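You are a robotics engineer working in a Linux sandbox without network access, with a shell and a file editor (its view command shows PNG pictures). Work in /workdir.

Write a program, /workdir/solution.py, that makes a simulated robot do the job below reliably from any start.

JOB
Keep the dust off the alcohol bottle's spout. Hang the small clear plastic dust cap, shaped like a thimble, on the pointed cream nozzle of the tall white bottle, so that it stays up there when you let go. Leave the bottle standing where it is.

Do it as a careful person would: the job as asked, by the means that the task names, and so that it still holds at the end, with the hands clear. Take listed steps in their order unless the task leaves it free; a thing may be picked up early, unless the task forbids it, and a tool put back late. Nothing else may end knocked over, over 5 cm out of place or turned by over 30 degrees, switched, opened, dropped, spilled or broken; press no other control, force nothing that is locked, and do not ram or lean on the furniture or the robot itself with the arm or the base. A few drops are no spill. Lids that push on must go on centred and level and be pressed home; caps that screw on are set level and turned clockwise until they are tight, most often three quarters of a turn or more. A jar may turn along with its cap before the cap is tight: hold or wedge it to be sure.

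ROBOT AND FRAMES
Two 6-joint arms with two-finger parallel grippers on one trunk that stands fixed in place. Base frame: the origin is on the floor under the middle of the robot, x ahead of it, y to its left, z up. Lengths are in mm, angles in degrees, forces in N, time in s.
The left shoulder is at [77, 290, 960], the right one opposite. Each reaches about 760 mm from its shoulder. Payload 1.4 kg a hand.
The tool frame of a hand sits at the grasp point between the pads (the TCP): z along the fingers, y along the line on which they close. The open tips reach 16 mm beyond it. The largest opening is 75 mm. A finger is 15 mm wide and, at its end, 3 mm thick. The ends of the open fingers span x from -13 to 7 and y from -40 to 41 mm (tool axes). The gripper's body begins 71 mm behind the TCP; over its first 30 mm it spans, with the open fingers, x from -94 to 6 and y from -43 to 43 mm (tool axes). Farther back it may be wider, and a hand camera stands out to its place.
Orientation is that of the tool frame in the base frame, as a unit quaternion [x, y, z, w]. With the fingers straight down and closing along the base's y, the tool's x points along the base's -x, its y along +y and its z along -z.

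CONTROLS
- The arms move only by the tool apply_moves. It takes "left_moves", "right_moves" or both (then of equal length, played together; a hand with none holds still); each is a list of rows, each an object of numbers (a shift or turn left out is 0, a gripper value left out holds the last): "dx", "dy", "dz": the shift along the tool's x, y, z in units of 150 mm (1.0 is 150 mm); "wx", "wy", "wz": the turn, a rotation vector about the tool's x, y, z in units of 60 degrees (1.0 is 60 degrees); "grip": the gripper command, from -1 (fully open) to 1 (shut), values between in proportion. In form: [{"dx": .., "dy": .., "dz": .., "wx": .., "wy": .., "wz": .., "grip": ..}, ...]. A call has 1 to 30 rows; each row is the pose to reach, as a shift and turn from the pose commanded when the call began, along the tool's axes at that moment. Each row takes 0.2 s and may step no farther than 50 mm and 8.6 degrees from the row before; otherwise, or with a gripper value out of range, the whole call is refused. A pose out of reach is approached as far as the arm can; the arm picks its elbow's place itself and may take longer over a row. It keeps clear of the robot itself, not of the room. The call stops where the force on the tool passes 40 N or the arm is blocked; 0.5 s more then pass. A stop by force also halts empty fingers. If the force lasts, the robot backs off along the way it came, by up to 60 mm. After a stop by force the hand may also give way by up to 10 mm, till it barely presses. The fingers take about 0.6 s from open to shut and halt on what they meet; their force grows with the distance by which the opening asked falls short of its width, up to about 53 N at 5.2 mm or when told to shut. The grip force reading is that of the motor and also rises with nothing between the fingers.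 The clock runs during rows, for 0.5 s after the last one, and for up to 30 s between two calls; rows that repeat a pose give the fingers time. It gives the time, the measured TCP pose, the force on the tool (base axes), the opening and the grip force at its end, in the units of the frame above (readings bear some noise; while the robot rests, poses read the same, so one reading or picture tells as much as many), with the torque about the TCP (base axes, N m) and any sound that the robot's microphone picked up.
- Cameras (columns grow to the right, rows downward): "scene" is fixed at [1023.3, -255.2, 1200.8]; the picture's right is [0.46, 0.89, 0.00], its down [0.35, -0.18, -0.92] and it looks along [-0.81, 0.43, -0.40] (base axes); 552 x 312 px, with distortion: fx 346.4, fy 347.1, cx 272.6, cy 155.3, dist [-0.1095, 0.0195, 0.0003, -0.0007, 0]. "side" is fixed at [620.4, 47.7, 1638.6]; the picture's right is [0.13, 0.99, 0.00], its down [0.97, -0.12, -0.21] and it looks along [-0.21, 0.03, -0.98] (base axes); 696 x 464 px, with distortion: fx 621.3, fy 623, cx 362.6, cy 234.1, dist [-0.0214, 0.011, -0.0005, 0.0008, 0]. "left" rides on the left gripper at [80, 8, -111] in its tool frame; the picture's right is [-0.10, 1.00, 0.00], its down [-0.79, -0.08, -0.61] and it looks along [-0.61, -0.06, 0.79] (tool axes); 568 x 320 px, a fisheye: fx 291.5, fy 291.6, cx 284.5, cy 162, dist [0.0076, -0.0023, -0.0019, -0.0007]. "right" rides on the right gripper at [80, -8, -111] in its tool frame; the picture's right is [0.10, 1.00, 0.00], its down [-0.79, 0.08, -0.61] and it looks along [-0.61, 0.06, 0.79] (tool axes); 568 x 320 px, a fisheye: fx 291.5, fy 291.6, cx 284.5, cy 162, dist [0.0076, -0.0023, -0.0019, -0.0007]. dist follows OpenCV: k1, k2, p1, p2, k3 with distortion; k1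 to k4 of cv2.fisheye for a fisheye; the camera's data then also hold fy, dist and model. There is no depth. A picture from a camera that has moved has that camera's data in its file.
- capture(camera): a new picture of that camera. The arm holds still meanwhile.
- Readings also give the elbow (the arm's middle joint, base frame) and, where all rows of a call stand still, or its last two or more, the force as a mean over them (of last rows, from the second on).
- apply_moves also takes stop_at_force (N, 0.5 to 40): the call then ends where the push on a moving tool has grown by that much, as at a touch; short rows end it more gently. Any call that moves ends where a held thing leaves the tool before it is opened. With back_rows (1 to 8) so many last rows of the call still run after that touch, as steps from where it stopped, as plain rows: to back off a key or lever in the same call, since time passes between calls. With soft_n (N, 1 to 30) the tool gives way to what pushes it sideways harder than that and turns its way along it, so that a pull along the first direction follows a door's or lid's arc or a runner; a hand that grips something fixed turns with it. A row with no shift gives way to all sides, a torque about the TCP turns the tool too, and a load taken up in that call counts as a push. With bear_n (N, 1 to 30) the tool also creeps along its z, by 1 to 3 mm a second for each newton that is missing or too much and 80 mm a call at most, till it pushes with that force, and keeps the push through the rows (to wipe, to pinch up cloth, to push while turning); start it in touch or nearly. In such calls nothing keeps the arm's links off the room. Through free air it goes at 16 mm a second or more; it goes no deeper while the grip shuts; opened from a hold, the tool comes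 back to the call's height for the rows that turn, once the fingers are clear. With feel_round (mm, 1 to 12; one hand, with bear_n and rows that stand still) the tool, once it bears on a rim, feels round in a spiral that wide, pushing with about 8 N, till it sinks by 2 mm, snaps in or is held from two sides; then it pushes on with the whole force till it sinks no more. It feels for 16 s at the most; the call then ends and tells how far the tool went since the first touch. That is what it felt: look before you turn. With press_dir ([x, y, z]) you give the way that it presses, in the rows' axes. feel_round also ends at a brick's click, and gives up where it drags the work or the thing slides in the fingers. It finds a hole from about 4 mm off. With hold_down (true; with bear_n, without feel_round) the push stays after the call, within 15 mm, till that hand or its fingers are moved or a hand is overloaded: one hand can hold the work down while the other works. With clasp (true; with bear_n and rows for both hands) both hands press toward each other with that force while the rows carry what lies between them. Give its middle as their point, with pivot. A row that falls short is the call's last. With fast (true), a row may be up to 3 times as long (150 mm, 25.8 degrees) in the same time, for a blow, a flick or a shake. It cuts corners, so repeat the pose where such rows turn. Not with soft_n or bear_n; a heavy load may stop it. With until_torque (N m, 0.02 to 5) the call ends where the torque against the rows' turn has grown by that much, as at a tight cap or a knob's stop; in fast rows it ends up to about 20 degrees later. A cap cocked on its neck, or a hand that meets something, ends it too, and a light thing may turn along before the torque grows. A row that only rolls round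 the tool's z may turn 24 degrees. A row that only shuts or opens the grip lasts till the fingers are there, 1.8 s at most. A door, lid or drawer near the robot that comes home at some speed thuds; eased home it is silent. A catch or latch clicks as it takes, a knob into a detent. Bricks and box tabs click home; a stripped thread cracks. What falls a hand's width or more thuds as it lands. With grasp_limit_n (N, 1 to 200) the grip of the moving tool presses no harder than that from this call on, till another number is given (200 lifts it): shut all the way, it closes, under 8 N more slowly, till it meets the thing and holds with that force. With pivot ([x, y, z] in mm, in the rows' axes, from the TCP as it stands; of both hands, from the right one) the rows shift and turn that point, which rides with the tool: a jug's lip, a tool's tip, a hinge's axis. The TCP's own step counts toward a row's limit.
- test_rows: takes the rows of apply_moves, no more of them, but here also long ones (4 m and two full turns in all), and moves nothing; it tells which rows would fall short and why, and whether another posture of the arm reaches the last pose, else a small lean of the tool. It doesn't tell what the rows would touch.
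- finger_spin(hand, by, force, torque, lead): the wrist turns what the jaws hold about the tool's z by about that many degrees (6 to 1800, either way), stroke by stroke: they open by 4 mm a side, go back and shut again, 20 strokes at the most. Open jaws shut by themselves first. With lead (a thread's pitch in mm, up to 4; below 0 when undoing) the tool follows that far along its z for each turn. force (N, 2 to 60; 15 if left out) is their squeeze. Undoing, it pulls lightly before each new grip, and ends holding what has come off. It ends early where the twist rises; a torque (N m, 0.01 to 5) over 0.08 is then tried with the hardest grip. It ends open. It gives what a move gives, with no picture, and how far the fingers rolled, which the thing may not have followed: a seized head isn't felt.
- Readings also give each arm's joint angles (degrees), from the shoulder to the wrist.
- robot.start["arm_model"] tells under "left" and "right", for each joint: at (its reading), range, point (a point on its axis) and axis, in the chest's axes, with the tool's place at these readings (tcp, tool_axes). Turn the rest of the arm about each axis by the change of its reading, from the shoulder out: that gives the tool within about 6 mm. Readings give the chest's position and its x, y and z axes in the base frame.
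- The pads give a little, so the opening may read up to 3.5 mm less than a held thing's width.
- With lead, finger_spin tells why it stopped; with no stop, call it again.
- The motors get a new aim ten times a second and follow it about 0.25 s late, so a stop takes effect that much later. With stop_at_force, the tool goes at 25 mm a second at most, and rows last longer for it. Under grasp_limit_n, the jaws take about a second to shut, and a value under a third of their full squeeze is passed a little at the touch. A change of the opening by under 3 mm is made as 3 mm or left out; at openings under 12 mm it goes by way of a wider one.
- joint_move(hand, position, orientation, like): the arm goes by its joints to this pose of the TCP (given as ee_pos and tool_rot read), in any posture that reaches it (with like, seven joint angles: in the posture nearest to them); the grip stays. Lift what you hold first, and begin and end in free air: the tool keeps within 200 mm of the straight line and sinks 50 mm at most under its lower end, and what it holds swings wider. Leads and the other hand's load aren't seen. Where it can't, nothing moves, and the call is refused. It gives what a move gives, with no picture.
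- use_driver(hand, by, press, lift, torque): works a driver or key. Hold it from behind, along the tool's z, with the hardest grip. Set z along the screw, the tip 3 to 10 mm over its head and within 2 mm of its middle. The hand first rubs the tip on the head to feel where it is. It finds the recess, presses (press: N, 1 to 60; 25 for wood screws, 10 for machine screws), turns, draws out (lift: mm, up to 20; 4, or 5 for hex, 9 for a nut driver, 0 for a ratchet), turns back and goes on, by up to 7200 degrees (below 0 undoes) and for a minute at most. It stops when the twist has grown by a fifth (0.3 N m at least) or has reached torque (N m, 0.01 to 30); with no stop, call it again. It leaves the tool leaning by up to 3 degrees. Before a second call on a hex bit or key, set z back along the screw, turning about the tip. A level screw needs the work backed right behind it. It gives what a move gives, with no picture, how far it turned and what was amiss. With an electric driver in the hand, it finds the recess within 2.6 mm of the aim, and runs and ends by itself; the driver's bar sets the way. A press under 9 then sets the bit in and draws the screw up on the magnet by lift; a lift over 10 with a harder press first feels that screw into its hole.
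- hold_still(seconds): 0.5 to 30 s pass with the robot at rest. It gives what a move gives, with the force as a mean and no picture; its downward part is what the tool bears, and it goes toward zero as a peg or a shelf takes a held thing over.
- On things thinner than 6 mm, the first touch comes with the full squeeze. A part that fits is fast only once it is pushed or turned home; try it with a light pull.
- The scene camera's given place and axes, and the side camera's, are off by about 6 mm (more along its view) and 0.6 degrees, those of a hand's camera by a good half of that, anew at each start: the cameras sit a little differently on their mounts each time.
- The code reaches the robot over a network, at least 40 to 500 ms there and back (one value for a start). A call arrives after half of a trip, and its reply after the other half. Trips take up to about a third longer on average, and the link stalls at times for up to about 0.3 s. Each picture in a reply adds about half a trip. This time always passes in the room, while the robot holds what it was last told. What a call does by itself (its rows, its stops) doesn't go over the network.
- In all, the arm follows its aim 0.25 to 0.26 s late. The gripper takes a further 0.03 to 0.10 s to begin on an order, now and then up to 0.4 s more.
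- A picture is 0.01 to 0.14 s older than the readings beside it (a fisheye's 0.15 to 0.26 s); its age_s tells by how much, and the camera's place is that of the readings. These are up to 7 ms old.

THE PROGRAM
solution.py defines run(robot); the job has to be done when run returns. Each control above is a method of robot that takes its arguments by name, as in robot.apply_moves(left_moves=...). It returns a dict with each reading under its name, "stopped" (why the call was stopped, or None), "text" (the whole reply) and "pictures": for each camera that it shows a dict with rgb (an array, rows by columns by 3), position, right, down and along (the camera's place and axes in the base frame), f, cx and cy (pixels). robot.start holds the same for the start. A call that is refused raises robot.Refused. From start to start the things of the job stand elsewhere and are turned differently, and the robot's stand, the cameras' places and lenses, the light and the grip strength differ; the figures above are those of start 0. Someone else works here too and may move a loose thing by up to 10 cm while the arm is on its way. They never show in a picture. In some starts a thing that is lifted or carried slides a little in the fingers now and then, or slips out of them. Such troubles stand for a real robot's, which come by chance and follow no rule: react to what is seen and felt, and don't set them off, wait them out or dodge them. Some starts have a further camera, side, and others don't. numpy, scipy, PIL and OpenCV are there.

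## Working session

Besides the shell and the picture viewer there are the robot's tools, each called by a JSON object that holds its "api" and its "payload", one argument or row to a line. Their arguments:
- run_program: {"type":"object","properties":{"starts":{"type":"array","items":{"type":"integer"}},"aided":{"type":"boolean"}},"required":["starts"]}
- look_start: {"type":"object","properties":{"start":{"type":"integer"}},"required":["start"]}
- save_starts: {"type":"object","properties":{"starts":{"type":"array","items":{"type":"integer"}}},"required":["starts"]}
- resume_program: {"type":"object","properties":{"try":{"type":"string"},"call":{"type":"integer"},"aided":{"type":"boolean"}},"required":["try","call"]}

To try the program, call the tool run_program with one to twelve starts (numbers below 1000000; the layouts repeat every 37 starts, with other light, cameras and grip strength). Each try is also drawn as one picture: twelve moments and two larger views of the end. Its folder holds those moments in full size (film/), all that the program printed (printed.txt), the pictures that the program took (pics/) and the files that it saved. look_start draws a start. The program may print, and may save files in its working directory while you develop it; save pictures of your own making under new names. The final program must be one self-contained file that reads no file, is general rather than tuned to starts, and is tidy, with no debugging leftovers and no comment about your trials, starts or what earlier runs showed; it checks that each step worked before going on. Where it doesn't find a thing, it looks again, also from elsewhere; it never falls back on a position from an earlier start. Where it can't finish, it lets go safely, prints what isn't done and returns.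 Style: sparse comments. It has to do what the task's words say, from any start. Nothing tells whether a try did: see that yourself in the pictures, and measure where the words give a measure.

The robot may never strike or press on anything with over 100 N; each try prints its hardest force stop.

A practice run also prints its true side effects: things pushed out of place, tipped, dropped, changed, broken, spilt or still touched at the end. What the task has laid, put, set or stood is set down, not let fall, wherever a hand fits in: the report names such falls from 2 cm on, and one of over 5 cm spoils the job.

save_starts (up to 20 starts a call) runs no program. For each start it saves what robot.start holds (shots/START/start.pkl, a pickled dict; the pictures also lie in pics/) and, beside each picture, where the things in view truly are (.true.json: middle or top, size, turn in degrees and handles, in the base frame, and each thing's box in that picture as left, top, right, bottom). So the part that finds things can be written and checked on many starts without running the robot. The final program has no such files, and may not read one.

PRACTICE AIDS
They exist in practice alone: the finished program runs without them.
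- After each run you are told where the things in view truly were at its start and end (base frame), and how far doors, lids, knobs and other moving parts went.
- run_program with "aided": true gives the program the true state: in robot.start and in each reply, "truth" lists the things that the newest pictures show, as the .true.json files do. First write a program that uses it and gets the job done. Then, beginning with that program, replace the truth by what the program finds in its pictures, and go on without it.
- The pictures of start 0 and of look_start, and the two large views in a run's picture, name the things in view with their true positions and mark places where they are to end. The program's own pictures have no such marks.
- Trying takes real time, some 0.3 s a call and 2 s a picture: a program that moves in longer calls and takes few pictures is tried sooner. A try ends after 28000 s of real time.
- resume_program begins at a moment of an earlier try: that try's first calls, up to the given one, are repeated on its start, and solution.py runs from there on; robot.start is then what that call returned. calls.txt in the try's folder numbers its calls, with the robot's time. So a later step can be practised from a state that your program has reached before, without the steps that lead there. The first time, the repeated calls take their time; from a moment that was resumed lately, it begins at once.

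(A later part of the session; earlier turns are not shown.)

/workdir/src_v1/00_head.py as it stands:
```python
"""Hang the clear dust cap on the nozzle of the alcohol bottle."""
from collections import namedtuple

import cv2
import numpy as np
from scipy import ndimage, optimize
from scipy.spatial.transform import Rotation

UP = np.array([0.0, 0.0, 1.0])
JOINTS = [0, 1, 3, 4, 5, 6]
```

```bash
cd /workdir && cat src/00_head.py src/10_arm.py src/20_hand.py src/30_view.py
```

```text
"""Hang the clear dust cap on the nozzle of the alcohol bottle."""
from collections import namedtuple
from contextlib import suppress
from itertools import chain, combinations

import cv2
import numpy as np
from scipy import ndimage
from scipy.spatial.transform import Rotation

UP = np.array([0.0, 0.0, 1.0])
JOINTS = [0, 1, 3, 4, 5, 6]


# ---------------------------------------------------------------- kinematics

def unit(v):
    return v / np.linalg.norm(v, axis=-1, keepdims=True)


def turn(vector_deg):
    return Rotation.from_rotvec(vector_deg, degrees=True).as_matrix()


def level(heading):
    h = np.radians(heading)
    return np.stack([np.cos(h), np.sin(h), 0 * h], -1)


def heading_of(v):
    return np.degrees(np.arctan2(v[..., 1], v[..., 0]))


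def wrap(deg):
    return (deg + 180) % 360 - 180


def attitude(heading, tilt):
    """Tool axes with level jaws and the fingers swung from straight down toward the heading."""
    heading, tilt = np.broadcast_arrays(np.asarray(heading, float), np.radians(tilt))
    s, c = np.sin(tilt)[..., None], np.cos(tilt)[..., None]
    ahead = level(heading)
    return np.stack([-c * ahead - s * UP, level(heading + 90), s * ahead - c * UP], -1)


class Arm:
    """Kinematics of one arm: a base turn, three parallel pitch joints, wrist yaw and roll."""

    def __init__(self, start, side):
        model = start["arm_model"][side]
        chest, origin = np.array(start["chest axes"]).T, np.array(start["chest position"])
        self.at = np.array(model["at"])[JOINTS]
        self.limits = np.array(model["range"])[JOINTS]
        self.points = np.array(model["point"])[JOINTS] @ chest.T + origin
        self.axes = unit(np.array(model["axis"])[JOINTS] @ chest.T)
        self.tcp = chest @ model["tcp"] + origin
        self.tool = Rotation.from_matrix(chest @ np.array(model["tool_axes"]).T).as_matrix()
        self.base = self.points[0] * [1, 1, 0]
        wrist = self.points[5] + self.axes[5] * ((self.points[4] - self.points[5]) @ self.axes[5])
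        self.wrist = (wrist - self.tcp) @ self.tool
        self.heading = heading_of(wrist - self.base)
        knots = np.vstack([self.points[1:4], wrist]) - self.base
        knots = knots @ level(self.heading) - 1j * knots[:, 2]
        self.shoulder, self.links = knots[0], np.diff(knots)
        self.yaw, self.roll = self._wrist_angles(self.heading, self.tool)[1:]

    @staticmethod
    def _wrist_angles(heading, R):
        normal, z = level(heading + 90), R[..., 2]
        pitch = np.sum(z * level(heading), -1) - 1j * z[..., 2]
        yaw = np.degrees(np.arcsin(np.clip(np.sum(z * normal, -1), -1, 1)))
        roll = np.degrees(np.arctan2(np.sum(R[..., 0] * normal, -1), np.sum(R[..., 1] * normal, -1)))
        return pitch / np.abs(pitch), yaw, roll

    def joints(self, p, R):
        """Joint angles for tool poses, and how many degrees each stays inside the limits."""
        w = p + R @ self.wrist - self.base
        heading = heading_of(w)
        pitch, yaw, roll = self._wrist_angles(heading, R)
        l1, l2, l3 = np.abs(self.links)
        span = np.hypot(w[..., 0], w[..., 1]) - 1j * w[..., 2] - l3 * pitch - self.shoulder
        bend = np.arccos(np.clip((np.abs(span) ** 2 - l1 ** 2 - l2 ** 2) / (2 * l1 * l2), -1, 1))
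        upper = span / (l1 + l2 * np.exp(1j * bend))
        swing = [np.angle(a / b, deg=True) for a, b in zip((upper, upper * np.exp(1j * bend), pitch), self.links)]
        yaw_sign = np.sign(np.cross(self.axes[4], self.tool[:, 2]) @ self.axes[1])
        q = self.at + wrap(np.stack([
            np.sign(self.axes[0, 2]) * (heading - self.heading),
            swing[0], swing[1] - swing[0], swing[2] - swing[1],
            yaw_sign * (yaw - self.yaw),
            np.sign(self.axes[5] @ self.tool[:, 2]) * (roll - self.roll)], -1))
        q[..., 5] = wrap(q[..., 5])
        room = np.minimum(q - self.limits[:, 0], self.limits[:, 1] - q).min(-1)
        return q, np.minimum(room, np.degrees(bend) - 12)

    def pose(self, q):
        p, R = self.tcp, self.tool
        for j in range(5, -1, -1):
            r = turn(self.axes[j] * (q[j] - self.at[j]))
            p, R = self.points[j] + r @ (p - self.points[j]), r @ R
        return p, R


# ---------------------------------------------------------------- motion

# A fading shake of the command frees the joints from their friction, so they rest on the aim.
SHAKE = np.outer([1.6, -1.5, 1.4, -1.3, 1.2, -1.1, 1.0, -0.9, 0.8, -0.7, 0.5, 0],
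                 [0.35, 1.0, -0.8, -0.55, 0.5, 0.35])
FULL_OPENING, OPENING = 75.0, 48.0


class Trouble(Exception):
    """A step did not work out."""


class Hand:
    def __init__(self, robot, side):
        self.robot, self.side = robot, side
        self.arm = Arm(robot.start, side)
        self._read(robot.start)
        self.aim = self.p, self.R
        self.sag = np.zeros(3)

    def _read(self, reply):
        self.p = np.array(reply[self.side + "_ee_pos"])
        self.R = Rotation.from_quat(reply[self.side + "_tool_rot"]).as_matrix()
        self.q = np.array(reply[self.side + "_joint angles"])[JOINTS]
        self.width = reply[self.side + "_width"]

    def play(self, poses, opening=None, **options):
        path = [self.aim]
        for p, R in poses:
            p0, R0 = path[-1]
            w = Rotation.from_matrix(R @ R0.T).as_rotvec(degrees=True)
            n = int(max(np.linalg.norm(p - p0) / 48, np.linalg.norm(w) / 8.2)) + 1
            path += [(p0 + (p - p0) * k / n, turn(w * k / n) @ R0) for k in range(1, n + 1)]
        for first in range(1, len(path), 30):
            p0, R0 = self.aim
            rows = []
            for p, R in path[first:first + 30]:
                step = np.r_[(p - p0) @ R0 / 150, Rotation.from_matrix(R0.T @ R).as_rotvec(degrees=True) / 60]
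                rows.append(dict(zip(("dx", "dy", "dz", "wx", "wy", "wz"), step.tolist())))
                if opening is not None:
                    rows[-1]["grip"] = float(1 - 2 * opening / FULL_OPENING)
            try:
                reply = self.robot.apply_moves(**{self.side + "_moves": rows}, **options)
            except self.robot.Refused as refusal:
                raise Trouble(f"a move was refused: {refusal}") from refusal
            self._read(reply)
            self.aim = p, R
            if reply["stopped"]:
                self.aim = self.p, self.R
                raise Trouble(f"the {self.side} hand stopped: {reply['stopped']}")

    def grip(self, opening, rows=4, **options):
        self.play([self.aim] * rows, opening, **options)

    def _line(self, p, R, step):
        p0, R0 = self.aim
        w = Rotation.from_matrix(R @ R0.T).as_rotvec(degrees=True)
        n = int(max(np.linalg.norm(p - p0) / step, np.linalg.norm(w) / 5)) + 1
        return [(p0 + (p - p0) * k / n, turn(w * k / n) @ R0) for k in range(1, n + 1)]

    def move(self, p, R=None, step=20, opening=None):
        self.play(self._line(p + self.sag, self.aim[1] if R is None else R, step), opening)

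    def settle(self, p, R, tolerance=2.0, step=12, opening=None):
        """Go straight to a pose and come to rest on it precisely."""
        for _ in range(3):
            q = self.arm.joints(p + self.sag, R)[0]
            self.play(self._line(p + self.sag, R, step) + [self.arm.pose(q + dq) for dq in SHAKE], opening)
            miss = p - self.p
            self.sag = np.clip(self.sag + 0.6 * miss, -8, 8)
            if np.linalg.norm(miss) < tolerance:
                return
        if np.linalg.norm(miss) > 15:
            raise Trouble(f"the {self.side} hand does not get to its place")

    def arc(self, start, goal):
        """The poses on the way between two others when the joints turn evenly."""
        q0, q1 = self.arm.joints(*start)[0], self.arm.joints(*goal)[0]
        n = int(max(np.abs(q1 - q0).max() / 7, np.linalg.norm(goal[0] - start[0]) / 28)) + 2
        steps = np.arange(1, n + 1) / n
        return [self.arm.pose(q0 + (q1 - q0) * k) for k in (1 - np.cos(np.pi * steps)) / 4 + steps / 2]

    def raised(self, p, R, height):
        """The pose brought up to a height, and drawn in as far as the reach demands."""
        inward = unit((self.arm.base - p) * [1, 1, 0])
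        places = np.r_[p[:2], max(p[2], height)] + np.arange(0, 200, 10)[:, None] * inward
        return places[np.argmax(np.minimum(self.arm.joints(places, R)[1], 4))], R


# ---------------------------------------------------------------- pictures

Pose = namedtuple("Pose", "origin axis score")


def blur(image, sigma):
    return cv2.GaussianBlur(image, (0, 0), sigma)


def sample(image, uv):
    flat = np.float32(uv).reshape(-1, uv.shape[-2], 2)
    return cv2.remap(image, flat, None, cv2.INTER_LINEAR).reshape(uv.shape[:-1] + image.shape[2:])


class View:
    """A picture with its camera, and a field that holds the direction and clarity of its edges."""

    def __init__(self, picture):
        self.origin = np.array(picture["position"], float)
        u, _, vt = np.linalg.svd(np.array([picture[k] for k in ("right", "down", "along")], float))
        self.axes = u @ vt
        self.focal = np.array([picture["f"], picture.get("fy", picture["f"])])
        self.centre = np.array([picture["cx"], picture["cy"]])
        self.lens = np.r_[picture.get("dist", []), np.zeros(5)]
        self.fisheye = picture.get("model") == "fisheye"
        self.colour = smooth = blur(np.float32(picture["rgb"]) / 128, 0.6)
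        self.size = np.array(smooth.shape[1::-1])
        light = smooth.min(-1)
        self.white = np.median(smooth[light >= np.percentile(light, 88)], 0)
        dx, dy = (cv2.Scharr(smooth, -1, i, 1 - i) / 32 for i in (1, 0))
        self.energy = blur((dx * dx + dy * dy).sum(-1), 0.6)
        field = blur(np.dstack([(dx * dx - dy * dy).sum(-1), 2 * (dx * dy).sum(-1)]), 0.6)
        floor = 4 * np.percentile(self.energy, 25) + 1e-5
        self.edges = field / (0.5 * self.energy + 0.5 * blur(self.energy, 2.0) + floor)[..., None]
        self._softened = {}

    def softened(self, sigma):
        if sigma not in self._softened:
            self._softened[sigma] = blur(self.edges, sigma)
        return self._softened[sigma]

    def _distort(self, a, b):
        k, r2 = self.lens, a * a + b * b
        if self.fisheye:
            r = np.sqrt(r2) + 1e-9
            t = np.arctan(r)
            t2 = t * t
            g = t * (1 + t2 * (k[0] + t2 * (k[1] + t2 * (k[2] + t2 * k[3])))) / r
            return np.stack([a * g, b * g], -1)
        r2 = np.minimum(r2, 2)
        g = 1 + r2 * (k[0] + r2 * (k[1] + r2 * k[4]))
        return np.stack([a * g + 2 * k[2] * a * b + k[3] * (r2 + 2 * a * a),
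                         b * g + 2 * k[3] * a * b + k[2] * (r2 + 2 * b * b)], -1)

    def project(self, points):
        c = (points - self.origin) @ self.axes.T
        depth = np.maximum(c[..., 2], 1.0)
        return self._distort(c[..., 0] / depth, c[..., 1] / depth) * self.focal + self.centre

    def on_level(self, uv, height):
        """Where the rays through these pixels meet a level plane."""
        seen = (uv - self.centre) / self.focal
        ab = seen
        for _ in range(25):
            ab = ab + seen - self._distort(ab[..., 0], ab[..., 1])
        rays = ab @ self.axes[:2] + self.axes[2]
        return self.origin + rays * ((height - self.origin[2]) / np.minimum(rays[..., 2:], -1e-3))

    def shows(self, points, margin=0):
        uv = self.project(points)
        return np.all((uv >= margin) & (uv <= self.size - 1 - margin), -1)


class Shape:
    """A body of revolution: walls (height and radius at both ends) and rings (height, radius, half arc)."""

    def __init__(self, walls, rings, spacing, scale=1.0):
        rows = []
        for h0, r0, h1, r1 in walls:
            n = int(np.ceil((h1 - h0) / spacing))
            for k in (np.arange(n) + 0.5) / n:
                rows += [(h0 + k * (h1 - h0), r0 + k * (r1 - r0), (r1 - r0) / (h1 - h0), side, 0, (h1 - h0) / n, 0)
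                         for side in (-1, 1)]
        for h, r, arc in rings:
            length = 2 * np.radians(arc) * r
            n = int(np.ceil(length / spacing))
            rows += [(h, r, 0, 0, np.radians(arc) * (2 * k - 1), length / n, arc == 180) for k in (np.arange(n) + 0.5) / n]
        self.h, self.r, self.slope, self.side, self.angle, self.length, self.whole = np.array(rows).T
        self.h, self.r = scale * self.h, scale * self.r

    def outline(self, view, origin, axis):
        """Pixels along the outline, and the piece of line that each stands for, as a complex number."""
        origin, axis = origin[..., None, :], axis[..., None, :]
        eye = view.origin - origin
        along = np.sum(eye * axis, -1)
        front = eye - along[..., None] * axis
        distance = np.linalg.norm(front, axis=-1) + 1e-6
        front = front / distance[..., None]
        across = np.cross(axis, front)
        graze = (self.r + self.slope * (along - self.h)) / distance
        angle = np.where(self.side, self.side * np.arccos(np.clip(graze, -1, 1)), self.angle)
        c, s = np.cos(angle)[..., None], np.sin(angle)[..., None]
        radial = c * front + s * across
        points = origin + self.h[:, None] * axis + self.r[:, None] * radial
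        tangent = np.where(self.side[:, None], axis + self.slope[:, None] * radial, c * across - s * front)
        uv = view.project(points)
        piece = (view.project(points + 0.1 * tangent) - uv) @ [10, 10j]
        # The halves of a ring seen edge-on lie on one line, which must not count twice.
        gap = 2 * self.r * np.abs(along - self.h) * view.focal[0] / np.sum(eye ** 2, -1)
        share = np.where(self.whole, np.clip(gap / 6, 0.5, 1), (self.side == 0) | (np.abs(graze) < 1))
        return uv, piece * self.length * share

    def pattern(self, view, origin, axis):
        """Pixels along the outline, and the weighted edge field that is expected there."""
        uv, piece = self.outline(view, origin, axis)
        length = np.abs(piece) + 1e-9
        expected = -piece ** 2 / length / length.sum(-1, keepdims=True)
        return uv, np.stack([expected.real, expected.imag], -1)

    def match(self, view, origin, axis, edges=None):
        uv, expected = self.pattern(view, origin, axis)
        return np.sum(sample(view.edges if edges is None else edges, uv) * expected, (-1, -2))
```

```bash
cd /workdir && cat src/35_fit.py src/40_find.py
```

```text
    def fit(self, view, origin, axis, shift, lean):
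        """The pose near a guess that suits the picture best; shift (mm) and lean (degrees) say how near."""
        ray = unit(origin - view.origin)
        right = unit(np.cross(view.axes[1], ray))
        moves = np.array([right, np.cross(ray, right), ray]) * np.broadcast_to(shift, 3)[:, None]
        leans = np.linalg.svd(axis[None])[2][1:] * np.radians(lean)
        pixels = np.linalg.norm(moves[0]) * view.focal[0] / np.linalg.norm(origin - view.origin)
        noise = np.random.default_rng(0)
        tries = noise.normal(size=(int(np.clip(25 * pixels ** 2, 400, 6000)), 5)) * [1, 1, 0.7, 0.6, 0.6]
        for softness, jitter in zip(np.geomspace(2.0, 0.5, 10), np.geomspace(0.06, 0.004, 10)):
            origins, axes = origin + tries[:, :3] @ moves, unit(axis + tries[:, 3:] @ leans)
            scores = self.match(view, origins, axes, view.softened(softness))
            order = np.argsort(0.004 * np.sum(tries ** 2, 1) - scores)[:24]
            best = tries[order]
            steps = best[noise.integers(24, size=(2, 300))]
            tries = np.vstack([best, best[noise.integers(12, size=300)] + 0.6 * (steps[0] - steps[1])
                               + noise.normal(size=(300, 5)) * jitter])
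        return Pose(origins[order[0]], axes[order[0]], scores[order[0]])

    def search(self, view, placings, region):
        """The best pose in each tile of the picture; placings lists the heights and axes to try."""
        found, edges = [], view.softened(1.2)
        heights, axes = np.array([p[0] for p in placings]), np.array([p[1] for p in placings])
        tile = np.mgrid[-8:8:1.6, -8:8:1.6].reshape(2, -1).T
        pixels = np.mgrid[8:view.size[0]:16, 8:view.size[1]:16].reshape(2, -1).T
        places = view.on_level(pixels[:, None], heights[:, None])
        inside = region(places[:, 0])
        for pixel, origins in zip(pixels[inside], places[inside]):
            uv, expected = self.pattern(view, origins, axes)
            scores = np.einsum("tpnc,pnc->tp", sample(edges, uv + tile[:, None, None]), expected)
            t, p = np.unravel_index(scores.argmax(), scores.shape)
            found.append(Pose(view.on_level(pixel + tile[t], heights[p]), axes[p], scores[t, p]))
        return found


class Fingers(Shape):
    """The outline of the two open fingers as their own camera sees it."""

    CORNERS = np.array([[-28, 0, -14.7], [-4.7, 0, 15.3], [5.9, 0, 15.4],
                        [6.6, 2.2, 15.6], [5.6, 8, -10.8], [5.1, 16.2, -29.1]])

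    def __init__(self, hand):
        line = np.linspace(self.CORNERS[:-1], self.CORNERS[1:], 9) + [0, hand.width / 2, 0]
        both = np.concatenate([line, line * [1, -1, 1]], 1) @ hand.R.T
        self.starts, self.ends = both[:-1].reshape(-1, 3), both[1:].reshape(-1, 3)

    def outline(self, view, origin, axis):
        a, b = (view.project(origin[..., None, :] + points) for points in (self.starts, self.ends))
        return (a + b) / 2, (b - a) @ [1, 1j]


def mount_error(view, hand):
    """How far a hand's camera truly sits from its given place, in its own axes."""
    pose = Fingers(hand).fit(view, hand.p, UP, [4, 4, 9], 0)
    return view.axes @ (hand.p - pose.origin) * (pose.score > 0.75)


CAP_LENGTH, CAP_RADIUS = 34.0, 10.6
CAP = Shape([(-16, 9.83, 16, 10.75)], [(-16.75, 9.8, 180), (16.83, 10.6, 180)], 2.0)
NECK = [(-30, 19.3, -24, 18.1), (-24, 18.1, -20, 14.9), (-20, 14.9, -16, 12.1), (-13, 12.1, -2, 12.1), (4, 6.55, 25, 2.3)]
NECK_RINGS = [(-14, 11.9, 70), (-1.05, 11.4, 60), (0, 7.35, 70), (27, 2.1, 60)]
NOZZLE = Shape([(-42, 19.5, -30, 19.3)] + NECK, NECK_RINGS, 1.5, scale=0.957)
BOTTLE = Shape([(-107, 19.5, -30, 19.5)] + NECK, [(-109, 19, 80)] + NECK_RINGS, 3.0)


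# ---------------------------------------------------------------- finding

BENCH = 750.0
COLLAR = BENCH + 112
CAP_PASSES, CAP_SCATTERS = np.array([0.435, 0.48, 0.525]), np.array([0.127, 0.15, 0.179])  # of red, green, blue
OPPONENTS = np.array([[1 / 3, 1 / 3, 1 / 3], [-1, 0, 1], [-0.5, 1, -0.5]])
FLOOR_PLAN = np.stack(np.meshgrid(np.arange(330, 800, 5.0), np.arange(-400, 400, 5.0), BENCH, indexing="ij"), -1)[:, :, 0]


def on_bench(p):
    return (p[..., 0] > 330) & (p[..., 0] < 830) & (np.abs(p[..., 1]) < 450)


def score_of(pose):
    return pose.score


def foremost(poses, count):
    best = []
    for pose in sorted(poses, key=score_of, reverse=True):
        if len(best) < count and all(np.linalg.norm(pose.origin - b.origin) > 15 for b in best):
            best.append(pose)
    return best


def colour_step(colour, ground):
    return np.log((colour + 0.1) / (ground + 0.1)) @ OPPONENTS.T


def tint(view, pose):
    """From 0 to 1, how well the inside of the outline looks like its surroundings seen through the cap;
    and how much more plastic shows at the closed end than at the mouth."""
    ray = unit(pose.origin - view.origin)
    across = unit(np.cross(pose.axis, ray))
    along = np.cross(ray, across)
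    angle = np.linspace(0, 2 * np.pi, 24, endpoint=False)[:, None]
    half = (pose.axis @ along) * CAP_LENGTH / 2 + abs(pose.axis @ ray) * CAP_RADIUS
    x, y = np.clip(1.3 * np.cos(angle), -1, 1) * across, np.clip(1.3 * np.sin(angle), -1, 1) * along
    rings = (view.project(pose.origin + x * (CAP_RADIUS + d) + y * (half + d)) for d in (-5, 4))
    inner, outer = (ndimage.median_filter(sample(view.colour, uv) / view.white, (5, 1), mode="wrap") for uv in rings)
    seen = colour_step(inner, outer)
    expected = colour_step((CAP_PASSES * outer ** 2.2 + CAP_SCATTERS) ** (1 / 2.2), outer)
    tolerance = [0.2, 0.05, 0.015] + 0.3 * np.abs(expected)
    with_cap, without = (np.exp(-np.sum((miss / tolerance) ** 2, -1)) for miss in (seen - expected, seen))
    wall = np.median(expected / tolerance, 0)
    ends, grounds = (colour_step(ring[18], ring[6]) / np.median(tolerance, 0) for ring in (inner, outer))
    plain = abs(pose.axis @ ray) * np.exp(-grounds @ grounds / 3)
    return np.mean(with_cap * (1 - without)), plain * np.clip(ends @ wall / (wall @ wall + 0.1), -0.8, 0.8)


def caps_in(view, region=on_bench, count=6, heights=(15,), last_axis=0 * UP):
    """The likeliest places of the cap; their scores add up outline and tint."""
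    placings = [(BENCH + z, level(h)) for z in heights for h in np.arange(0, 180, 15.0)]
    placings += [(BENCH + z + 6, -UP) for z in heights]
    rough = foremost(CAP.search(view, placings, region), 100)
    caps = []
    for guess in foremost([p._replace(score=p.score + tint(view, p)[0]) for p in rough], count):
        first = CAP.fit(view, guess.origin, guess.axis, [2.5, 2.5, 14], 7)
        pose = max((CAP.fit(view, first.origin, way * first.axis, [1, 1, 6], 3) for way in (1, -1)),
                   key=lambda pose: pose.score + 0.18 * tint(view, pose)[1] + 0.025 * pose.axis @ last_axis)
        caps.append(pose._replace(score=pose.score + tint(view, pose)[0]))
    return foremost(caps, count)


def cap_near(view, place, radius, last_axis=0 * UP):
    """The cap in a close view. The bench must show through it, the more clearly if it lies otherwise than before."""
    for cap in caps_in(view, lambda p: np.linalg.norm(p - place, axis=-1) < radius, 5, (16, 6, 26), last_axis):
        as_before = abs(cap.axis @ last_axis) > 0.9 and np.linalg.norm((cap.origin - place)[:2]) < 30
        if cap.score > 0.95 and tint(view, cap)[0] > (0.15 if as_before else 0.3):
            return cap
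    return None


def resting(pose, view=None):
    """The cap's pose set straight on the bench; with a view, along that camera's line of sight."""
    stands = abs(pose.axis[2]) > 0.7
    height = BENCH + (CAP_LENGTH / 2 if stands else CAP_RADIUS)
    origin = view.on_level(view.project(pose.origin), height) if view else np.r_[pose.origin[:2], height]
    return Pose(origin, unit(pose.axis * ([0, 0, 1] if stands else [1, 1, 0])), pose.score)


def bottle_in(view, least):
    """The middle of the top of the bottle's collar, if the bottle matches at least this well."""
    guesses = foremost(BOTTLE.search(view, [(COLLAR, UP)], on_bench), 4)
    pose = max((BOTTLE.fit(view, g.origin, UP, [3, 3, 20], 2) for g in guesses), key=score_of, default=None)
    if pose is None or pose.score < least:
        return None
    foot = view.on_level(view.project(pose.origin - 109 * pose.axis), COLLAR - 109)
    return np.r_[(pose.origin[:2] + foot[:2]) / 2, COLLAR]


def blueness(view, nozzle, heights, offsets):
    across = unit(np.cross(nozzle.axis, nozzle.origin - view.origin))
    h, x = (grid.reshape(-1, 1) for grid in np.meshgrid(heights, offsets))
    colour = sample(view.colour, view.project(nozzle.origin + h * nozzle.axis + x * across)) + 0.05
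    return np.log(colour[:, 2] / colour[:, 0])


def cone_tint(view, nozzle):
    """How much bluer the cone is than its collar; each wall of the cap in front of it adds about 0.11."""
    return (np.median(blueness(view, nozzle, range(12, 21), (-1, 0, 1)))
            - np.median(blueness(view, nozzle, range(-13, -7), (-4, 0, 4))))


def flank_tint(view, nozzle):
    """How much bluer the background is just beside the tip than a cap's width farther out."""
    return np.median(blueness(view, nozzle, range(18, 32), (-7, 7)) - blueness(view, nozzle, range(18, 32), (-14, 14)))


class Bench:
    """Where the bottle stands, and which parts of the bench are known to be free."""

    def __init__(self):
        self.bottle = None
        self.bare = np.zeros(FLOOR_PLAN.shape[:2], bool)
        self.mat = self.bare.copy()
        self.add(self.bare)

    def survey(self, view):
        uv, shown = view.project(FLOOR_PLAN), view.shows(FLOOR_PLAN)
        shade = np.log((sample(view.colour, uv) + 0.1) / (view.white + 0.1))
        plain = sample(blur(view.energy, 1.0), uv) < 1.2e-3
        white = shown & plain & (shade.mean(-1) > -0.3) & (np.ptp(shade, axis=-1) < 0.1)
        labels = ndimage.label(ndimage.binary_opening(white, iterations=2))[0]
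        rays = (view.origin - FLOOR_PLAN) / (view.origin[2] - BENCH)
        behind_bottle = np.min([self.bottle_gap(FLOOR_PLAN + h * rays) for h in range(0, 140, 8)], 0) < 12
        self.mat |= shown & (shade[..., 2] - shade[..., 0] > 0.4) | behind_bottle
        self.add(labels == 1 + np.argmax(np.bincount(labels.ravel(), minlength=2)[1:]))

    def add(self, bare):
        self.bare |= bare
        in_front = np.cumsum(self.bare.sum(1) > 10)[:, None] == 0
        things = ndimage.binary_opening(~(self.bare | self.mat | in_front), iterations=3)
        self.bare_width = 5 * ndimage.distance_transform_edt(ndimage.binary_closing(self.bare, iterations=3))
        self.open_width = 5 * ndimage.distance_transform_edt(~things)

    @staticmethod
    def _at(widths, points):
        cells = np.moveaxis((points - FLOOR_PLAN[0, 0])[..., :2] / 5, -1, 0)
        return ndimage.map_coordinates(widths, cells.reshape(2, -1), order=1, mode="nearest").reshape(cells.shape[1:])

    def bare_around(self, points):
        """How far the plain white top extends round these points."""
        return self._at(self.bare_width, points)

    def open_around(self, points):
        """How far these points are from anything that stands on the bench or the mat."""
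        return self._at(self.open_width, points)

    def bottle_gap(self, points):
        offset = points - self.bottle
        across = np.hypot(offset[..., 0], offset[..., 1])
        return np.minimum(np.hypot(across, np.maximum(offset[..., 2] + 30, 0)) - 20,
                          np.hypot(across, np.maximum(offset[..., 2] - 20, 0)) - 12)
```

```bash
cd /workdir && cat src/50_plan.py src/60_job.py
```

```text
# ---------------------------------------------------------------- planning

Plan = namedtuple("Plan", "merit hand p R")
NOZZLE_LENGTH, LEAD_IN = 26.0, 52.0
DROOP = 12 * UP  # the hand hangs about this much lower than it reads
GRASP = np.array([0.0, 0.0, 8.0])
CAMERA = np.array([80.0, 0.0, -111.0])
KNUCKLES = np.array([-80.0, 0.0, -62.0])
HAND_BALLS = np.array([[0, 0, 8, 18], [-44, 0, -100, 55], [-44, 0, -160, 45], [-44, 0, -220, 55],
                       [80, 0, -115, 22], [40, 0, -150, 14]]
                      + [[x, side * y, z, r] for side in (-1, 1) for x, y, z, r in
                         ((-3, 24, 8, 8), (-14, 32, -22, 14), (-30, 36, -50, 20), (-70, 34, -66, 22),
                          (-8, 30, -82, 21))], float)
TIGHT = 0.02  # options with no more merit than this are a last resort
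LAY, STAND, HANG = 0, 2, 4


def hand_gap(p, R, bench):
    balls = p[..., None, :] + HAND_BALLS[:, :3] @ np.swapaxes(R, -1, -2)
    return (bench.bottle_gap(balls) - HAND_BALLS[:, 3]).min(-1)


def reach(hand, p, R):
    """Below 0 where the arm cannot take a pose, 1 where it does so with room to spare."""
    return np.minimum((hand.arm.joints(p + DROOP, R)[1] - 2) / 14, 1)


def lead_in(p, R, height):
    """The place this high on the slanting way down to p."""
    return p + height * (UP - R[..., 2] * [1, 1, 0])


def ease(hand, p, R, bench):
    """Like reach, for a pose at the bench and the way down to it, with the room left for hand and camera."""
    camera = p + R @ CAMERA
    room = np.where(camera[..., 2] < BENCH + 70, (bench.open_around(camera) - 15) / 30, 1)
    for place in (p, lead_in(p, R, LEAD_IN)):
        gap = hand_gap(place, R, bench)
        room = np.minimum.reduce([room, reach(hand, place, R), np.maximum((gap - 18) / 40, TIGHT * (gap - 6) / 12)])
    return room


def best_plan(hand, merit, p, R):
    k = np.unravel_index(np.argmax(merit), merit.shape)
    return Plan(merit[k], hand, np.broadcast_to(p, merit.shape + (3,))[k], np.broadcast_to(R, merit.shape + (3, 3))[k])


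def worth(room, cost):
    """Merit of an option: between 0 and 1 where there is room for it, else negative."""
    return np.where(room > 0, room * np.exp(-cost), room - 10)


def grasp_place(cap, R):
    """The TCP for a grasp: a little above the cap's middle and, along the pads, toward its closed end."""
    lengthwise = np.sum(cap.axis * R[..., 1], -1, keepdims=True) * R[..., 1]
    return cap.origin + (2 + 2 * abs(cap.axis[..., 2:])) * UP - 4 * (cap.axis - lengthwise) * [1, 1, 0] - R @ GRASP


def plan_look(hand, target, bench):
    turns, tilts, distances = np.meshgrid(np.arange(-45, 46, 15), np.arange(12, 50, 6), [220, 260, 310])
    headings = heading_of(target - hand.arm.base) + turns
    R, ray = attitude(headings, tilts), attitude(headings, tilts + 20)[..., 2]
    p = target - distances[..., None] * ray - R @ CAMERA
    sight = np.min([bench.bottle_gap(target - d * ray) for d in (40, 80, 120, 160)], 0) / 25
    below = np.minimum(bench.open_around(p), bench.open_around(p + R @ CAMERA))
    room = np.minimum.reduce([reach(hand, p, R), (hand_gap(p, R, bench) - 20) / 40, np.maximum(sight, 0.1),
                              np.maximum(below - 10, p[..., 2] - BENCH - 115) / 20])
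    return best_plan(hand, worth(room, tilts / 60 + abs(turns) / 150 + (distances - 220) / 150), p, R)


def plan_hang(hand, centre, upright, bench):
    turns, tilts = np.meshgrid(np.arange(-30, 31, 10), np.arange(38, 66, 2))
    R = attitude(heading_of(bench.bottle - hand.arm.base) + turns, tilts)
    p = bench.bottle + (NOZZLE_LENGTH + CAP_LENGTH / 2 + 10) * UP - R @ centre
    skew = abs(tilts - upright)
    room = np.where(skew < 12, reach(hand, p, R), -1)
    return best_plan(hand, worth(room, (skew / 9) ** 2 + abs(turns) / 100 + abs(tilts - 45) / 40), p, R)


def plan_set_down(hand, hands, centre, axis, tilt, bench):
    """A free spot for the held cap, from which it is easy to pick up for the next step."""
    spots = FLOOR_PLAN[::3, ::3][bench.bare_width[::3, ::3] > 25][:, None]
    if not len(spots):
        return Plan(-np.inf, hand, None, None)
    R = attitude(np.arange(-180, 180, 7.5), tilt)
    axes = R @ axis
    stands = axes[0, 2] < -0.7
    cap = Pose(spots + (CAP_LENGTH / 2 if stands else CAP_RADIUS) * UP, -UP if stands else axes, 0)
    p = cap.origin - R @ centre
    room = np.minimum(ease(hand, p, R, bench), (bench.bare_around(spots) - 20) / 60)
    if tilt < 0:
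        room = np.minimum(room, (bench.bare_around(p + R @ KNUCKLES) - 10) / 50)
    onward = -np.inf
    for other in hands:
        R_next = attitude(heading_of(spots - other.arm.base if stands else axes), 46)
        if stands:
            then = max(plan_hang(other, GRASP, t, bench).merit for t in (45, 54))
        else:
            then = plan_set_down(other, hands, GRASP, level(0.0) @ attitude(0, 46), -38, bench).merit
        onward = np.maximum(onward, np.minimum(ease(other, grasp_place(cap, R_next), R_next, bench), 2 * then))
    cost = np.linalg.norm(p - hand.p, axis=-1) / 1500
    if stands:
        return best_plan(hand, worth(np.minimum(room, onward), cost), p, R)
    # A cap that cannot be stood up next is at least turned toward the good way: its mouth away from the robot.
    return best_plan(hand, worth(room, cost - np.log(np.maximum(onward, 0.05 * np.exp(2 * axes[:, 0] - 2)))), p, R)


def plan_put(hand, hands, centre, axis, bench):
    """What to do with the held cap: hang it, or else stand it up, or else lay it down a better way round."""
    if abs(axis[1]) > 0.7:
        return LAY, plan_set_down(hand, hands, centre, axis, 42, bench)
    upright = np.degrees(np.arctan2(axis[0], axis[2]))
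    plan = plan_hang(hand, centre, upright, bench)
    if plan.merit > 0:
        return HANG, plan
    if -56 < upright < 62:
        plan = plan_set_down(hand, hands, centre, axis, np.clip(upright, -38, 52), bench)
        if plan.merit > 0:
            return STAND, plan
    tilts = np.clip(wrap(upright + np.array([-90, 90])), -28, 48)
    tilt = tilts[np.argmin(np.abs((attitude(0, tilts) @ axis)[:, 2]))]
    return LAY, plan_set_down(hand, hands, centre, axis, tilt, bench)


def plan_pick(hand, hands, cap, bench):
    """The grasp that leaves the least to do: by the cap's sides, or by its ends if it lies crosswise."""
    if abs(cap.axis[2]) > 0.7:
        turns = np.arange(-60, 61, 10.0)
        options = [(heading_of(cap.origin - hand.arm.base) + turns, tilt, abs(turns) / 100) for tilt in (45, 49, 53, 38)]
    else:
        options = [(np.array([heading_of(cap.axis) + way]), tilt, way % 180 / 200)
                   for way in (0, 180, 90, 270) for tilt in (46, 42, 38, 25, 10)]
    plans = []
    for headings, tilt, cost in options:
        R = attitude(headings, tilt)
        p = grasp_place(cap, R)
        plan = best_plan(hand, worth(ease(hand, p, R, bench), cost + abs(tilt - 45) / 40), p, R)
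        if plan.merit > 0:
            step, put = plan_put(hand, hands, (cap.origin - plan.p) @ plan.R, cap.axis @ plan.R, bench)
            merit = np.sqrt(plan.merit * put.merit) + step * (plan.merit > TIGHT) if put.merit > 0 else -1
            plan = plan._replace(merit=merit)
        plans.append(plan)
    return max(plans, key=lambda plan: plan.merit)


# ---------------------------------------------------------------- the job

class Job:
    def __init__(self, robot):
        self.robot = robot
        self.hands = [Hand(robot, side) for side in ("right", "left")]
        self.hand = self.hands[0]
        self.cameras = [name for name in ("side", "scene") if name in robot.start["pictures"]]
        self.bench = Bench()
        self.cap = None  # the cap's pose on the bench
        self.held = None  # the cap's pose in the tool frame
        self.way_back = None  # the plan that returns the held cap to where it was taken
        self.bare_cone = None  # the tint of the uncovered nozzle; set while the cap may be on it
        self.bottle_seen = {}  # where each fixed camera last showed the bottle
        self.rejected = []
        self.misses = 0
        self.mounts = {}
        for hand in self.hands:
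            self.mounts[hand.side] = mount_error(self.view(hand.side), hand)

    def view(self, camera=None):
        camera = camera or self.hand.side
        view = View(self.robot.capture(camera=camera)["pictures"][camera])
        view.origin += self.mounts.get(camera, np.zeros(3)) @ view.axes
        return view

    # ---- getting about

    def route(self, hand, goal):
        """Straight on where the way is short and clear of bottle and bench, else over the top."""
        def lowest(p, R):
            return (p[2] + HAND_BALLS[:, :3] @ R[2] - HAND_BALLS[:, 3]).min()

        def gap(p, R):
            return np.inf if self.bench.bottle is None else hand_gap(p - DROOP, R, self.bench)

        up, over = hand.raised(*hand.aim, COLLAR + 90), hand.raised(*goal, COLLAR + 90)
        room = min(45, gap(*hand.aim) - 3, gap(*goal) - 3)
        floor = min(BENCH + 70, lowest(*hand.aim) - 5, lowest(*goal) - 5)
        near = np.linalg.norm((goal[0] - hand.aim[0])[:2]) < 130
        for stops in [[], [over], [up]] * int(near) + [[up, over]]:
            stops = [hand.aim, *stops, goal]
            path = [pose for a, b in zip(stops, stops[1:]) for pose in hand.arc(a, b)]
            if all(gap(*pose) >= room and lowest(*pose) >= floor for pose in path):
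                break
        return path

    def park(self, hand):
        outward = np.sign(hand.arm.base[1]) * 15.0
        p = hand.arm.base + 250 * level(outward) + (BENCH + 280) * UP
        if np.linalg.norm(hand.aim[0] - p) > 20:
            hand.play(self.route(hand, (p, attitude(outward, 10))))

    def travel(self, hand, p, R):
        for other in self.hands:
            if other is not hand:
                self.park(other)
        self.hand = hand
        hand.play(self.route(hand, (p + hand.sag, R)), None if self.held else OPENING)

    def approach(self, hand, p, R):
        self.travel(hand, p, R)
        if self.watch_bottle():
            raise Trouble("the bottle has been moved")

    # ---- looking for things

    def surveys(self):
        """Views of the whole bench from the hands."""
        for hand, heading in zip(self.hands * 2, (35.0, -20.0, 5.0, -45.0)):
            if hand is self.hand or not self.held:
                self.travel(hand, hand.arm.base + 300 * level(heading) + (BENCH + 250) * UP, attitude(heading, 30))
                yield self.view()

    def watch_bottle(self):
        """Whether a fixed camera shows the bottle in a new place; an arm may well hide it from them."""
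        for name in self.cameras:
            place = bottle_in(self.view(name), 0.75)
            if place is not None:
                before, self.bottle_seen[name] = self.bottle_seen.get(name), place
                moved = all(np.linalg.norm(place - old) > 32 for old in (before, self.bench.bottle) if old is not None)
                if moved:
                    self.bench.bottle = place
                return moved
        return False

    def find_bottle(self):
        views = []
        for view in chain(map(self.view, self.cameras), self.surveys()):
            views.append(view)
            place = bottle_in(view, 0.75)
            if place is not None:
                self.bench.bottle = place
                return
        places = [place for place in (bottle_in(view, 0.5) for view in views) if place is not None]
        for a, b in combinations(places, 2):
            if np.linalg.norm(a - b) < 35:
                self.bench.bottle = (a + b) / 2
                return
        raise Trouble("the bottle is not to be seen")

    def inspect(self, place):
        """Look at a place from close by; keeps the cap's pose if it is thereabouts."""
        plans = [plan_look(hand, place, self.bench) for hand in self.hands]
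        again = any(np.linalg.norm(place - old) < 40 for old in self.rejected)
        plan = max(plans, key=lambda plan: plan.merit + 0.4 * ((plan.hand is self.hand) != again))
        if plan.merit > 0:
            self.travel(plan.hand, plan.p, plan.R)
            view = self.view()
            bottle = bottle_in(view, 0.6)
            if bottle is not None and np.linalg.norm(bottle - self.bench.bottle) < 60:
                self.bench.bottle = (bottle + self.bench.bottle) / 2
            self.bench.survey(view)
            cap = cap_near(view, place, 160)
            if cap:
                self.cap, self.bare_cone = resting(cap), None
                return True
        self.rejected.append(place)
        return False

    def try_sightings(self, views, count):
        sightings = []
        for view in views:
            self.bench.survey(view)
            sightings += [resting(pose, view) for pose in caps_in(view)]
        sightings = [pose._replace(score=pose.score - 0.25 * sum(
            np.linalg.norm(pose.origin - old) < 40 for old in self.rejected)) for pose in sightings]
        for _ in range(count):
            best = max(sightings, key=score_of, default=None)
            if best is None or best.score < 0.8:
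                break
            if self.inspect(best.origin):
                return True
            sightings = [pose for pose in sightings if np.linalg.norm(pose.origin - best.origin) > 50]
        return False

    def find_cap(self):
        for hand in self.hands:
            if hand.p[0] > 400:
                self.park(hand)
        if not (self.try_sightings(map(self.view, self.cameras), 2) or self.try_sightings(self.surveys(), 3)):
            raise Trouble("the cap is not to be seen")

    # ---- handling the cap

    def track(self, cap):
        """The cap in a new picture, and by how much it suits this better than when turned end for end."""
        view = self.view()
        pose = CAP.fit(view, cap.origin, cap.axis, [5, 5, 1.5], 4)
        if pose.score < 0.55:
            raise Trouble("lost sight of the cap")
        ahead, turned = (CAP.fit(view, pose.origin, way * pose.axis, [1.5, 1.5, 8], 4) for way in (1, -1))
        return pose, ahead.score - turned.score + 0.05 * pose.axis[2]

    def pick(self):
        """Take the cap, unless it turns out to lie otherwise than thought."""
        known, self.cap = self.cap, None
        self.bench.add(np.linalg.norm(FLOOR_PLAN - known.origin, axis=-1) < 42)
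        plans = [plan_pick(hand, self.hands, known, self.bench) for hand in self.hands]
        merit, hand, p, R = max(plans, key=lambda plan: plan.merit + 0.1 * (plan.hand is self.hand))
        if merit < 0:
            for view in self.surveys():
                self.bench.survey(view)
            raise Trouble("the cap is out of reach")
        self.approach(hand, lead_in(p, R, LEAD_IN), R)
        cap = cap_near(self.view(), known.origin, 120, known.axis)
        if not cap:
            raise Trouble("the cap is not where it was")
        if cap.axis @ known.axis < 0.94 or np.linalg.norm(resting(cap).origin - known.origin) > 30:
            self.cap = resting(cap)
            return
        leads = []
        for height in (22, 0, 0):
            aligned = turn(np.clip(np.degrees(np.cross(known.axis, cap.axis)), -12, 12) * 0.8) @ R
            if hand.arm.joints(grasp_place(cap, aligned), aligned)[1] < 4:
                aligned = R
            hand.settle(lead_in(grasp_place(cap, aligned), aligned, height), aligned)
            cap, lead = self.track(cap)
            leads.append(lead)
            miss = np.linalg.norm(grasp_place(cap, hand.R) - hand.p)
            if miss < 3.5:
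                break
        if miss > 9:
            raise Trouble("the fingers do not get round the cap")
        axis = cap.axis @ hand.R
        axis = unit(axis * ([0, 1, 0] if abs(axis[1]) > 0.7 else [1, 0, 1]))
        self.held = Pose((cap.origin - hand.p) @ hand.R * [1, 0, 1], axis, 0)
        self.way_back = Plan(0, hand, hand.p, hand.R)
        hand.grip(0, 6, grasp_limit_n=12)
        self.check_grip()
        # The cap tapers, so the jaws stand wider if they have it by the end with the mouth.
        wider = (hand.width - 20.8) * (-1 if cap.axis[2] > 0.7 else 1)
        if abs(axis[1]) < 0.7 and np.mean(leads) - 0.1 * wider < -0.03:
            self.held = self.held._replace(axis=-axis)
        hand.move(lead_in(hand.p, hand.R, LEAD_IN))
        self.check_grip()

    def holds(self):
        width = CAP_LENGTH if self.held and abs(self.held.axis[1]) > 0.7 else 2 * CAP_RADIUS
        return abs(self.hand.width + 1 - width) < 5

    def check_grip(self):
        if not self.holds():
            raise Trouble("the cap is not in the hand")

    def see_held(self, view):
        """Follow the held cap as it slides; its distance and tilt show badly, so they change only on strong evidence."""
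        self.check_grip()
        hand = self.hand
        origin, axis = hand.p + hand.R @ self.held.origin, hand.R @ self.held.axis
        fits = [(CAP.fit(view, origin, axis, shift, lean), doubt) for shift, lean, doubt in
                (([2, 1, 0.01], 0.01, 0), ([1.5, 6, 0.01], 0.01, 0.06), ([1.5, 7, 2], 12, 0.27))]
        pose = max(fits, key=lambda fit: fit[0].score - fit[1])[0]
        if pose.score > 0.5:
            self.held = Pose((pose.origin - hand.p) @ hand.R, pose.axis @ hand.R, pose.score)

    def let_go(self, away):
        """Ease off the push, but not so far that the cap lifts, and open the jaws."""
        hand = self.hand
        hand.move(np.r_[hand.p[:2], max(hand.p[2] - 10, hand.aim[0][2] - hand.sag[2])], step=3)
        self.held = None
        hand.grip(OPENING)
        hand.move(hand.p + away, step=12)

    def set_down(self, plan):
        """Lower the cap until the bench stops the hand, and leave it there."""
        hand = self.hand
        self.approach(hand, plan.p + 65 * UP, plan.R)
        hand.settle(plan.p + 30 * UP, plan.R)
        self.check_grip()
        hand.move(plan.p + 4 * UP, step=4)
        for depth in (4, 12, 20, 28):
            before = hand.p[2]
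            hand.move(plan.p - depth * UP, step=4)
            if before - hand.p[2] < 3:
                break
        else:
            self.misses += 1
            raise Trouble("the cap does not meet the bench")
        self.cap = resting(Pose(hand.p + hand.R @ self.held.origin, hand.R @ self.held.axis, 0))
        self.let_go(45 * UP - 25 * hand.R[:, 2])

    def face_nozzle(self, hand, R, mouth):
        """Stand off the nozzle, where the held cap does not hide it, and find it in the hand's camera."""
        back = unit(-R[:, 2] * [1, 1, 0])
        for aside in (26, -26):
            self.approach(hand, self.bench.bottle + 70 * back + 66 * UP + aside * R[:, 1] - R @ mouth, R)
            view = self.view()
            pose = max((NOZZLE.fit(view, self.bench.bottle + DROOP, UP, shift, 4)
                        for shift in ([9, 9, 14], [22, 12, 30])), key=score_of)
            if pose.score > 0.63:
                self.bench.bottle = np.r_[pose.origin[:2], COLLAR]
                return view, pose
        self.find_bottle()
        raise Trouble("the nozzle is not where it was")

    def hang(self, R):
        hand = self.hand
        back = unit(-R[:, 2] * [1, 1, 0])

        def mouth():
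            return self.held.origin + CAP_LENGTH / 2 * self.held.axis

        def measure():
            """The nozzle, its tint, and the offset of the cap's mouth from its axis and above the collar."""
            view = self.view()
            self.see_held(view)
            pose = NOZZLE.fit(view, nozzle.origin, nozzle.axis, [4, 4, 5], 4)
            if pose.score < 0.58:
                raise Trouble("lost sight of the nozzle")
            if (R @ self.held.axis)[2] > -0.92:
                raise Trouble("the cap has turned in the fingers")
            offset = hand.p + hand.R @ mouth() - pose.origin
            return pose, cone_tint(view, pose), offset - (offset @ up) * up, offset @ up

        view, nozzle = self.face_nozzle(hand, R, mouth())
        self.see_held(view)
        up = unit(UP + nozzle.axis)
        bias = back * (0, 5, -5)[self.misses]
        hand.settle(nozzle.origin + (NOZZLE_LENGTH + 16) * up + 20 * back - R @ mouth(), R)
        nozzle, self.bare_cone, aside, height = measure()
        for _ in range(4):
            hand.settle(nozzle.origin + (NOZZLE_LENGTH + 9) * up + bias - R @ mouth(), R)
            nozzle, shade, aside, height = measure()
            if np.linalg.norm(aside - bias) < 2.8:
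                break
        else:
            raise Trouble("the cap does not come to rest over the nozzle")
        for _ in range(5):
            before = height
            hand.move(hand.aim[0] - hand.sag - np.clip(height + 1, 8, 21) * up, step=3)
            nozzle, shade, aside, height = measure()
            if height < 5 or before - height < 3 or np.linalg.norm(aside - bias) > 8:
                break
        # A nozzle inside the cap is seen through one wall; one before it through none, one behind it through two.
        if height > 11 or np.linalg.norm(aside - bias) > 8 or not 0.055 < shade - self.bare_cone < 0.175:
            self.misses += 1
            raise Trouble("the cap did not go onto the nozzle")
        self.let_go(45 * back + 14 * UP)

    def is_hung(self):
        plan = max((plan_hang(hand, GRASP, 45, self.bench) for hand in self.hands),
                   key=lambda plan: plan.merit + (plan.hand is self.hand))
        view, nozzle = self.face_nozzle(plan.hand, plan.R, GRASP - 22 * (UP @ plan.R))
        return cone_tint(view, nozzle) - self.bare_cone + max(flank_tint(view, nozzle), 0) > 0.07

    def put(self):
        self.see_held(self.view())
        step, plan = plan_put(self.hand, self.hands, self.held.origin, self.held.axis, self.bench)
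        if plan.merit < 0 or self.misses > 2:
            self.misses = 0
            self.set_down(self.way_back)
        elif step == HANG:
            self.hang(plan.R)
        else:
            self.set_down(plan)

    def step(self):
        """Take the job one step further; tells whether it is done."""
        if self.bench.bottle is None:
            self.find_bottle()
        elif self.held:
            self.put()
        elif self.cap:
            self.watch_bottle()
            self.pick()
        elif self.bare_cone is not None and self.is_hung():
            return True
        else:
            self.find_cap()
        return False

    def recover(self):
        hand = self.hand
        if not self.holds():
            self.held = None
        if not self.held:
            hand.grip(OPENING)
        if hand.p[2] < COLLAR + 85:
            hand.move(hand.raised(hand.p + 50 * UP, hand.aim[1], 0)[0], step=10)

    def withdraw(self):
        if self.held:
            self.set_down(self.way_back)
        for hand in self.hands:
            self.park(hand)


def run(robot):
    job = Job(robot)
    done, setbacks = False, 0
    for _ in range(40):
        try:
            done = job.step()
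        except Trouble as trouble:
            print(f"Setback: {trouble}.")
            setbacks += 1
            with suppress(Trouble):
                job.recover()
        if done or setbacks > 9:
            break
    for _ in range(3):
        try:
            job.withdraw()
            break
        except Trouble as trouble:
            print(f"Setback while withdrawing: {trouble}.")
            with suppress(Trouble):
                job.recover()
    print("The cap hangs on the nozzle." if done else "Not done: the cap does not hang on the nozzle.")
```

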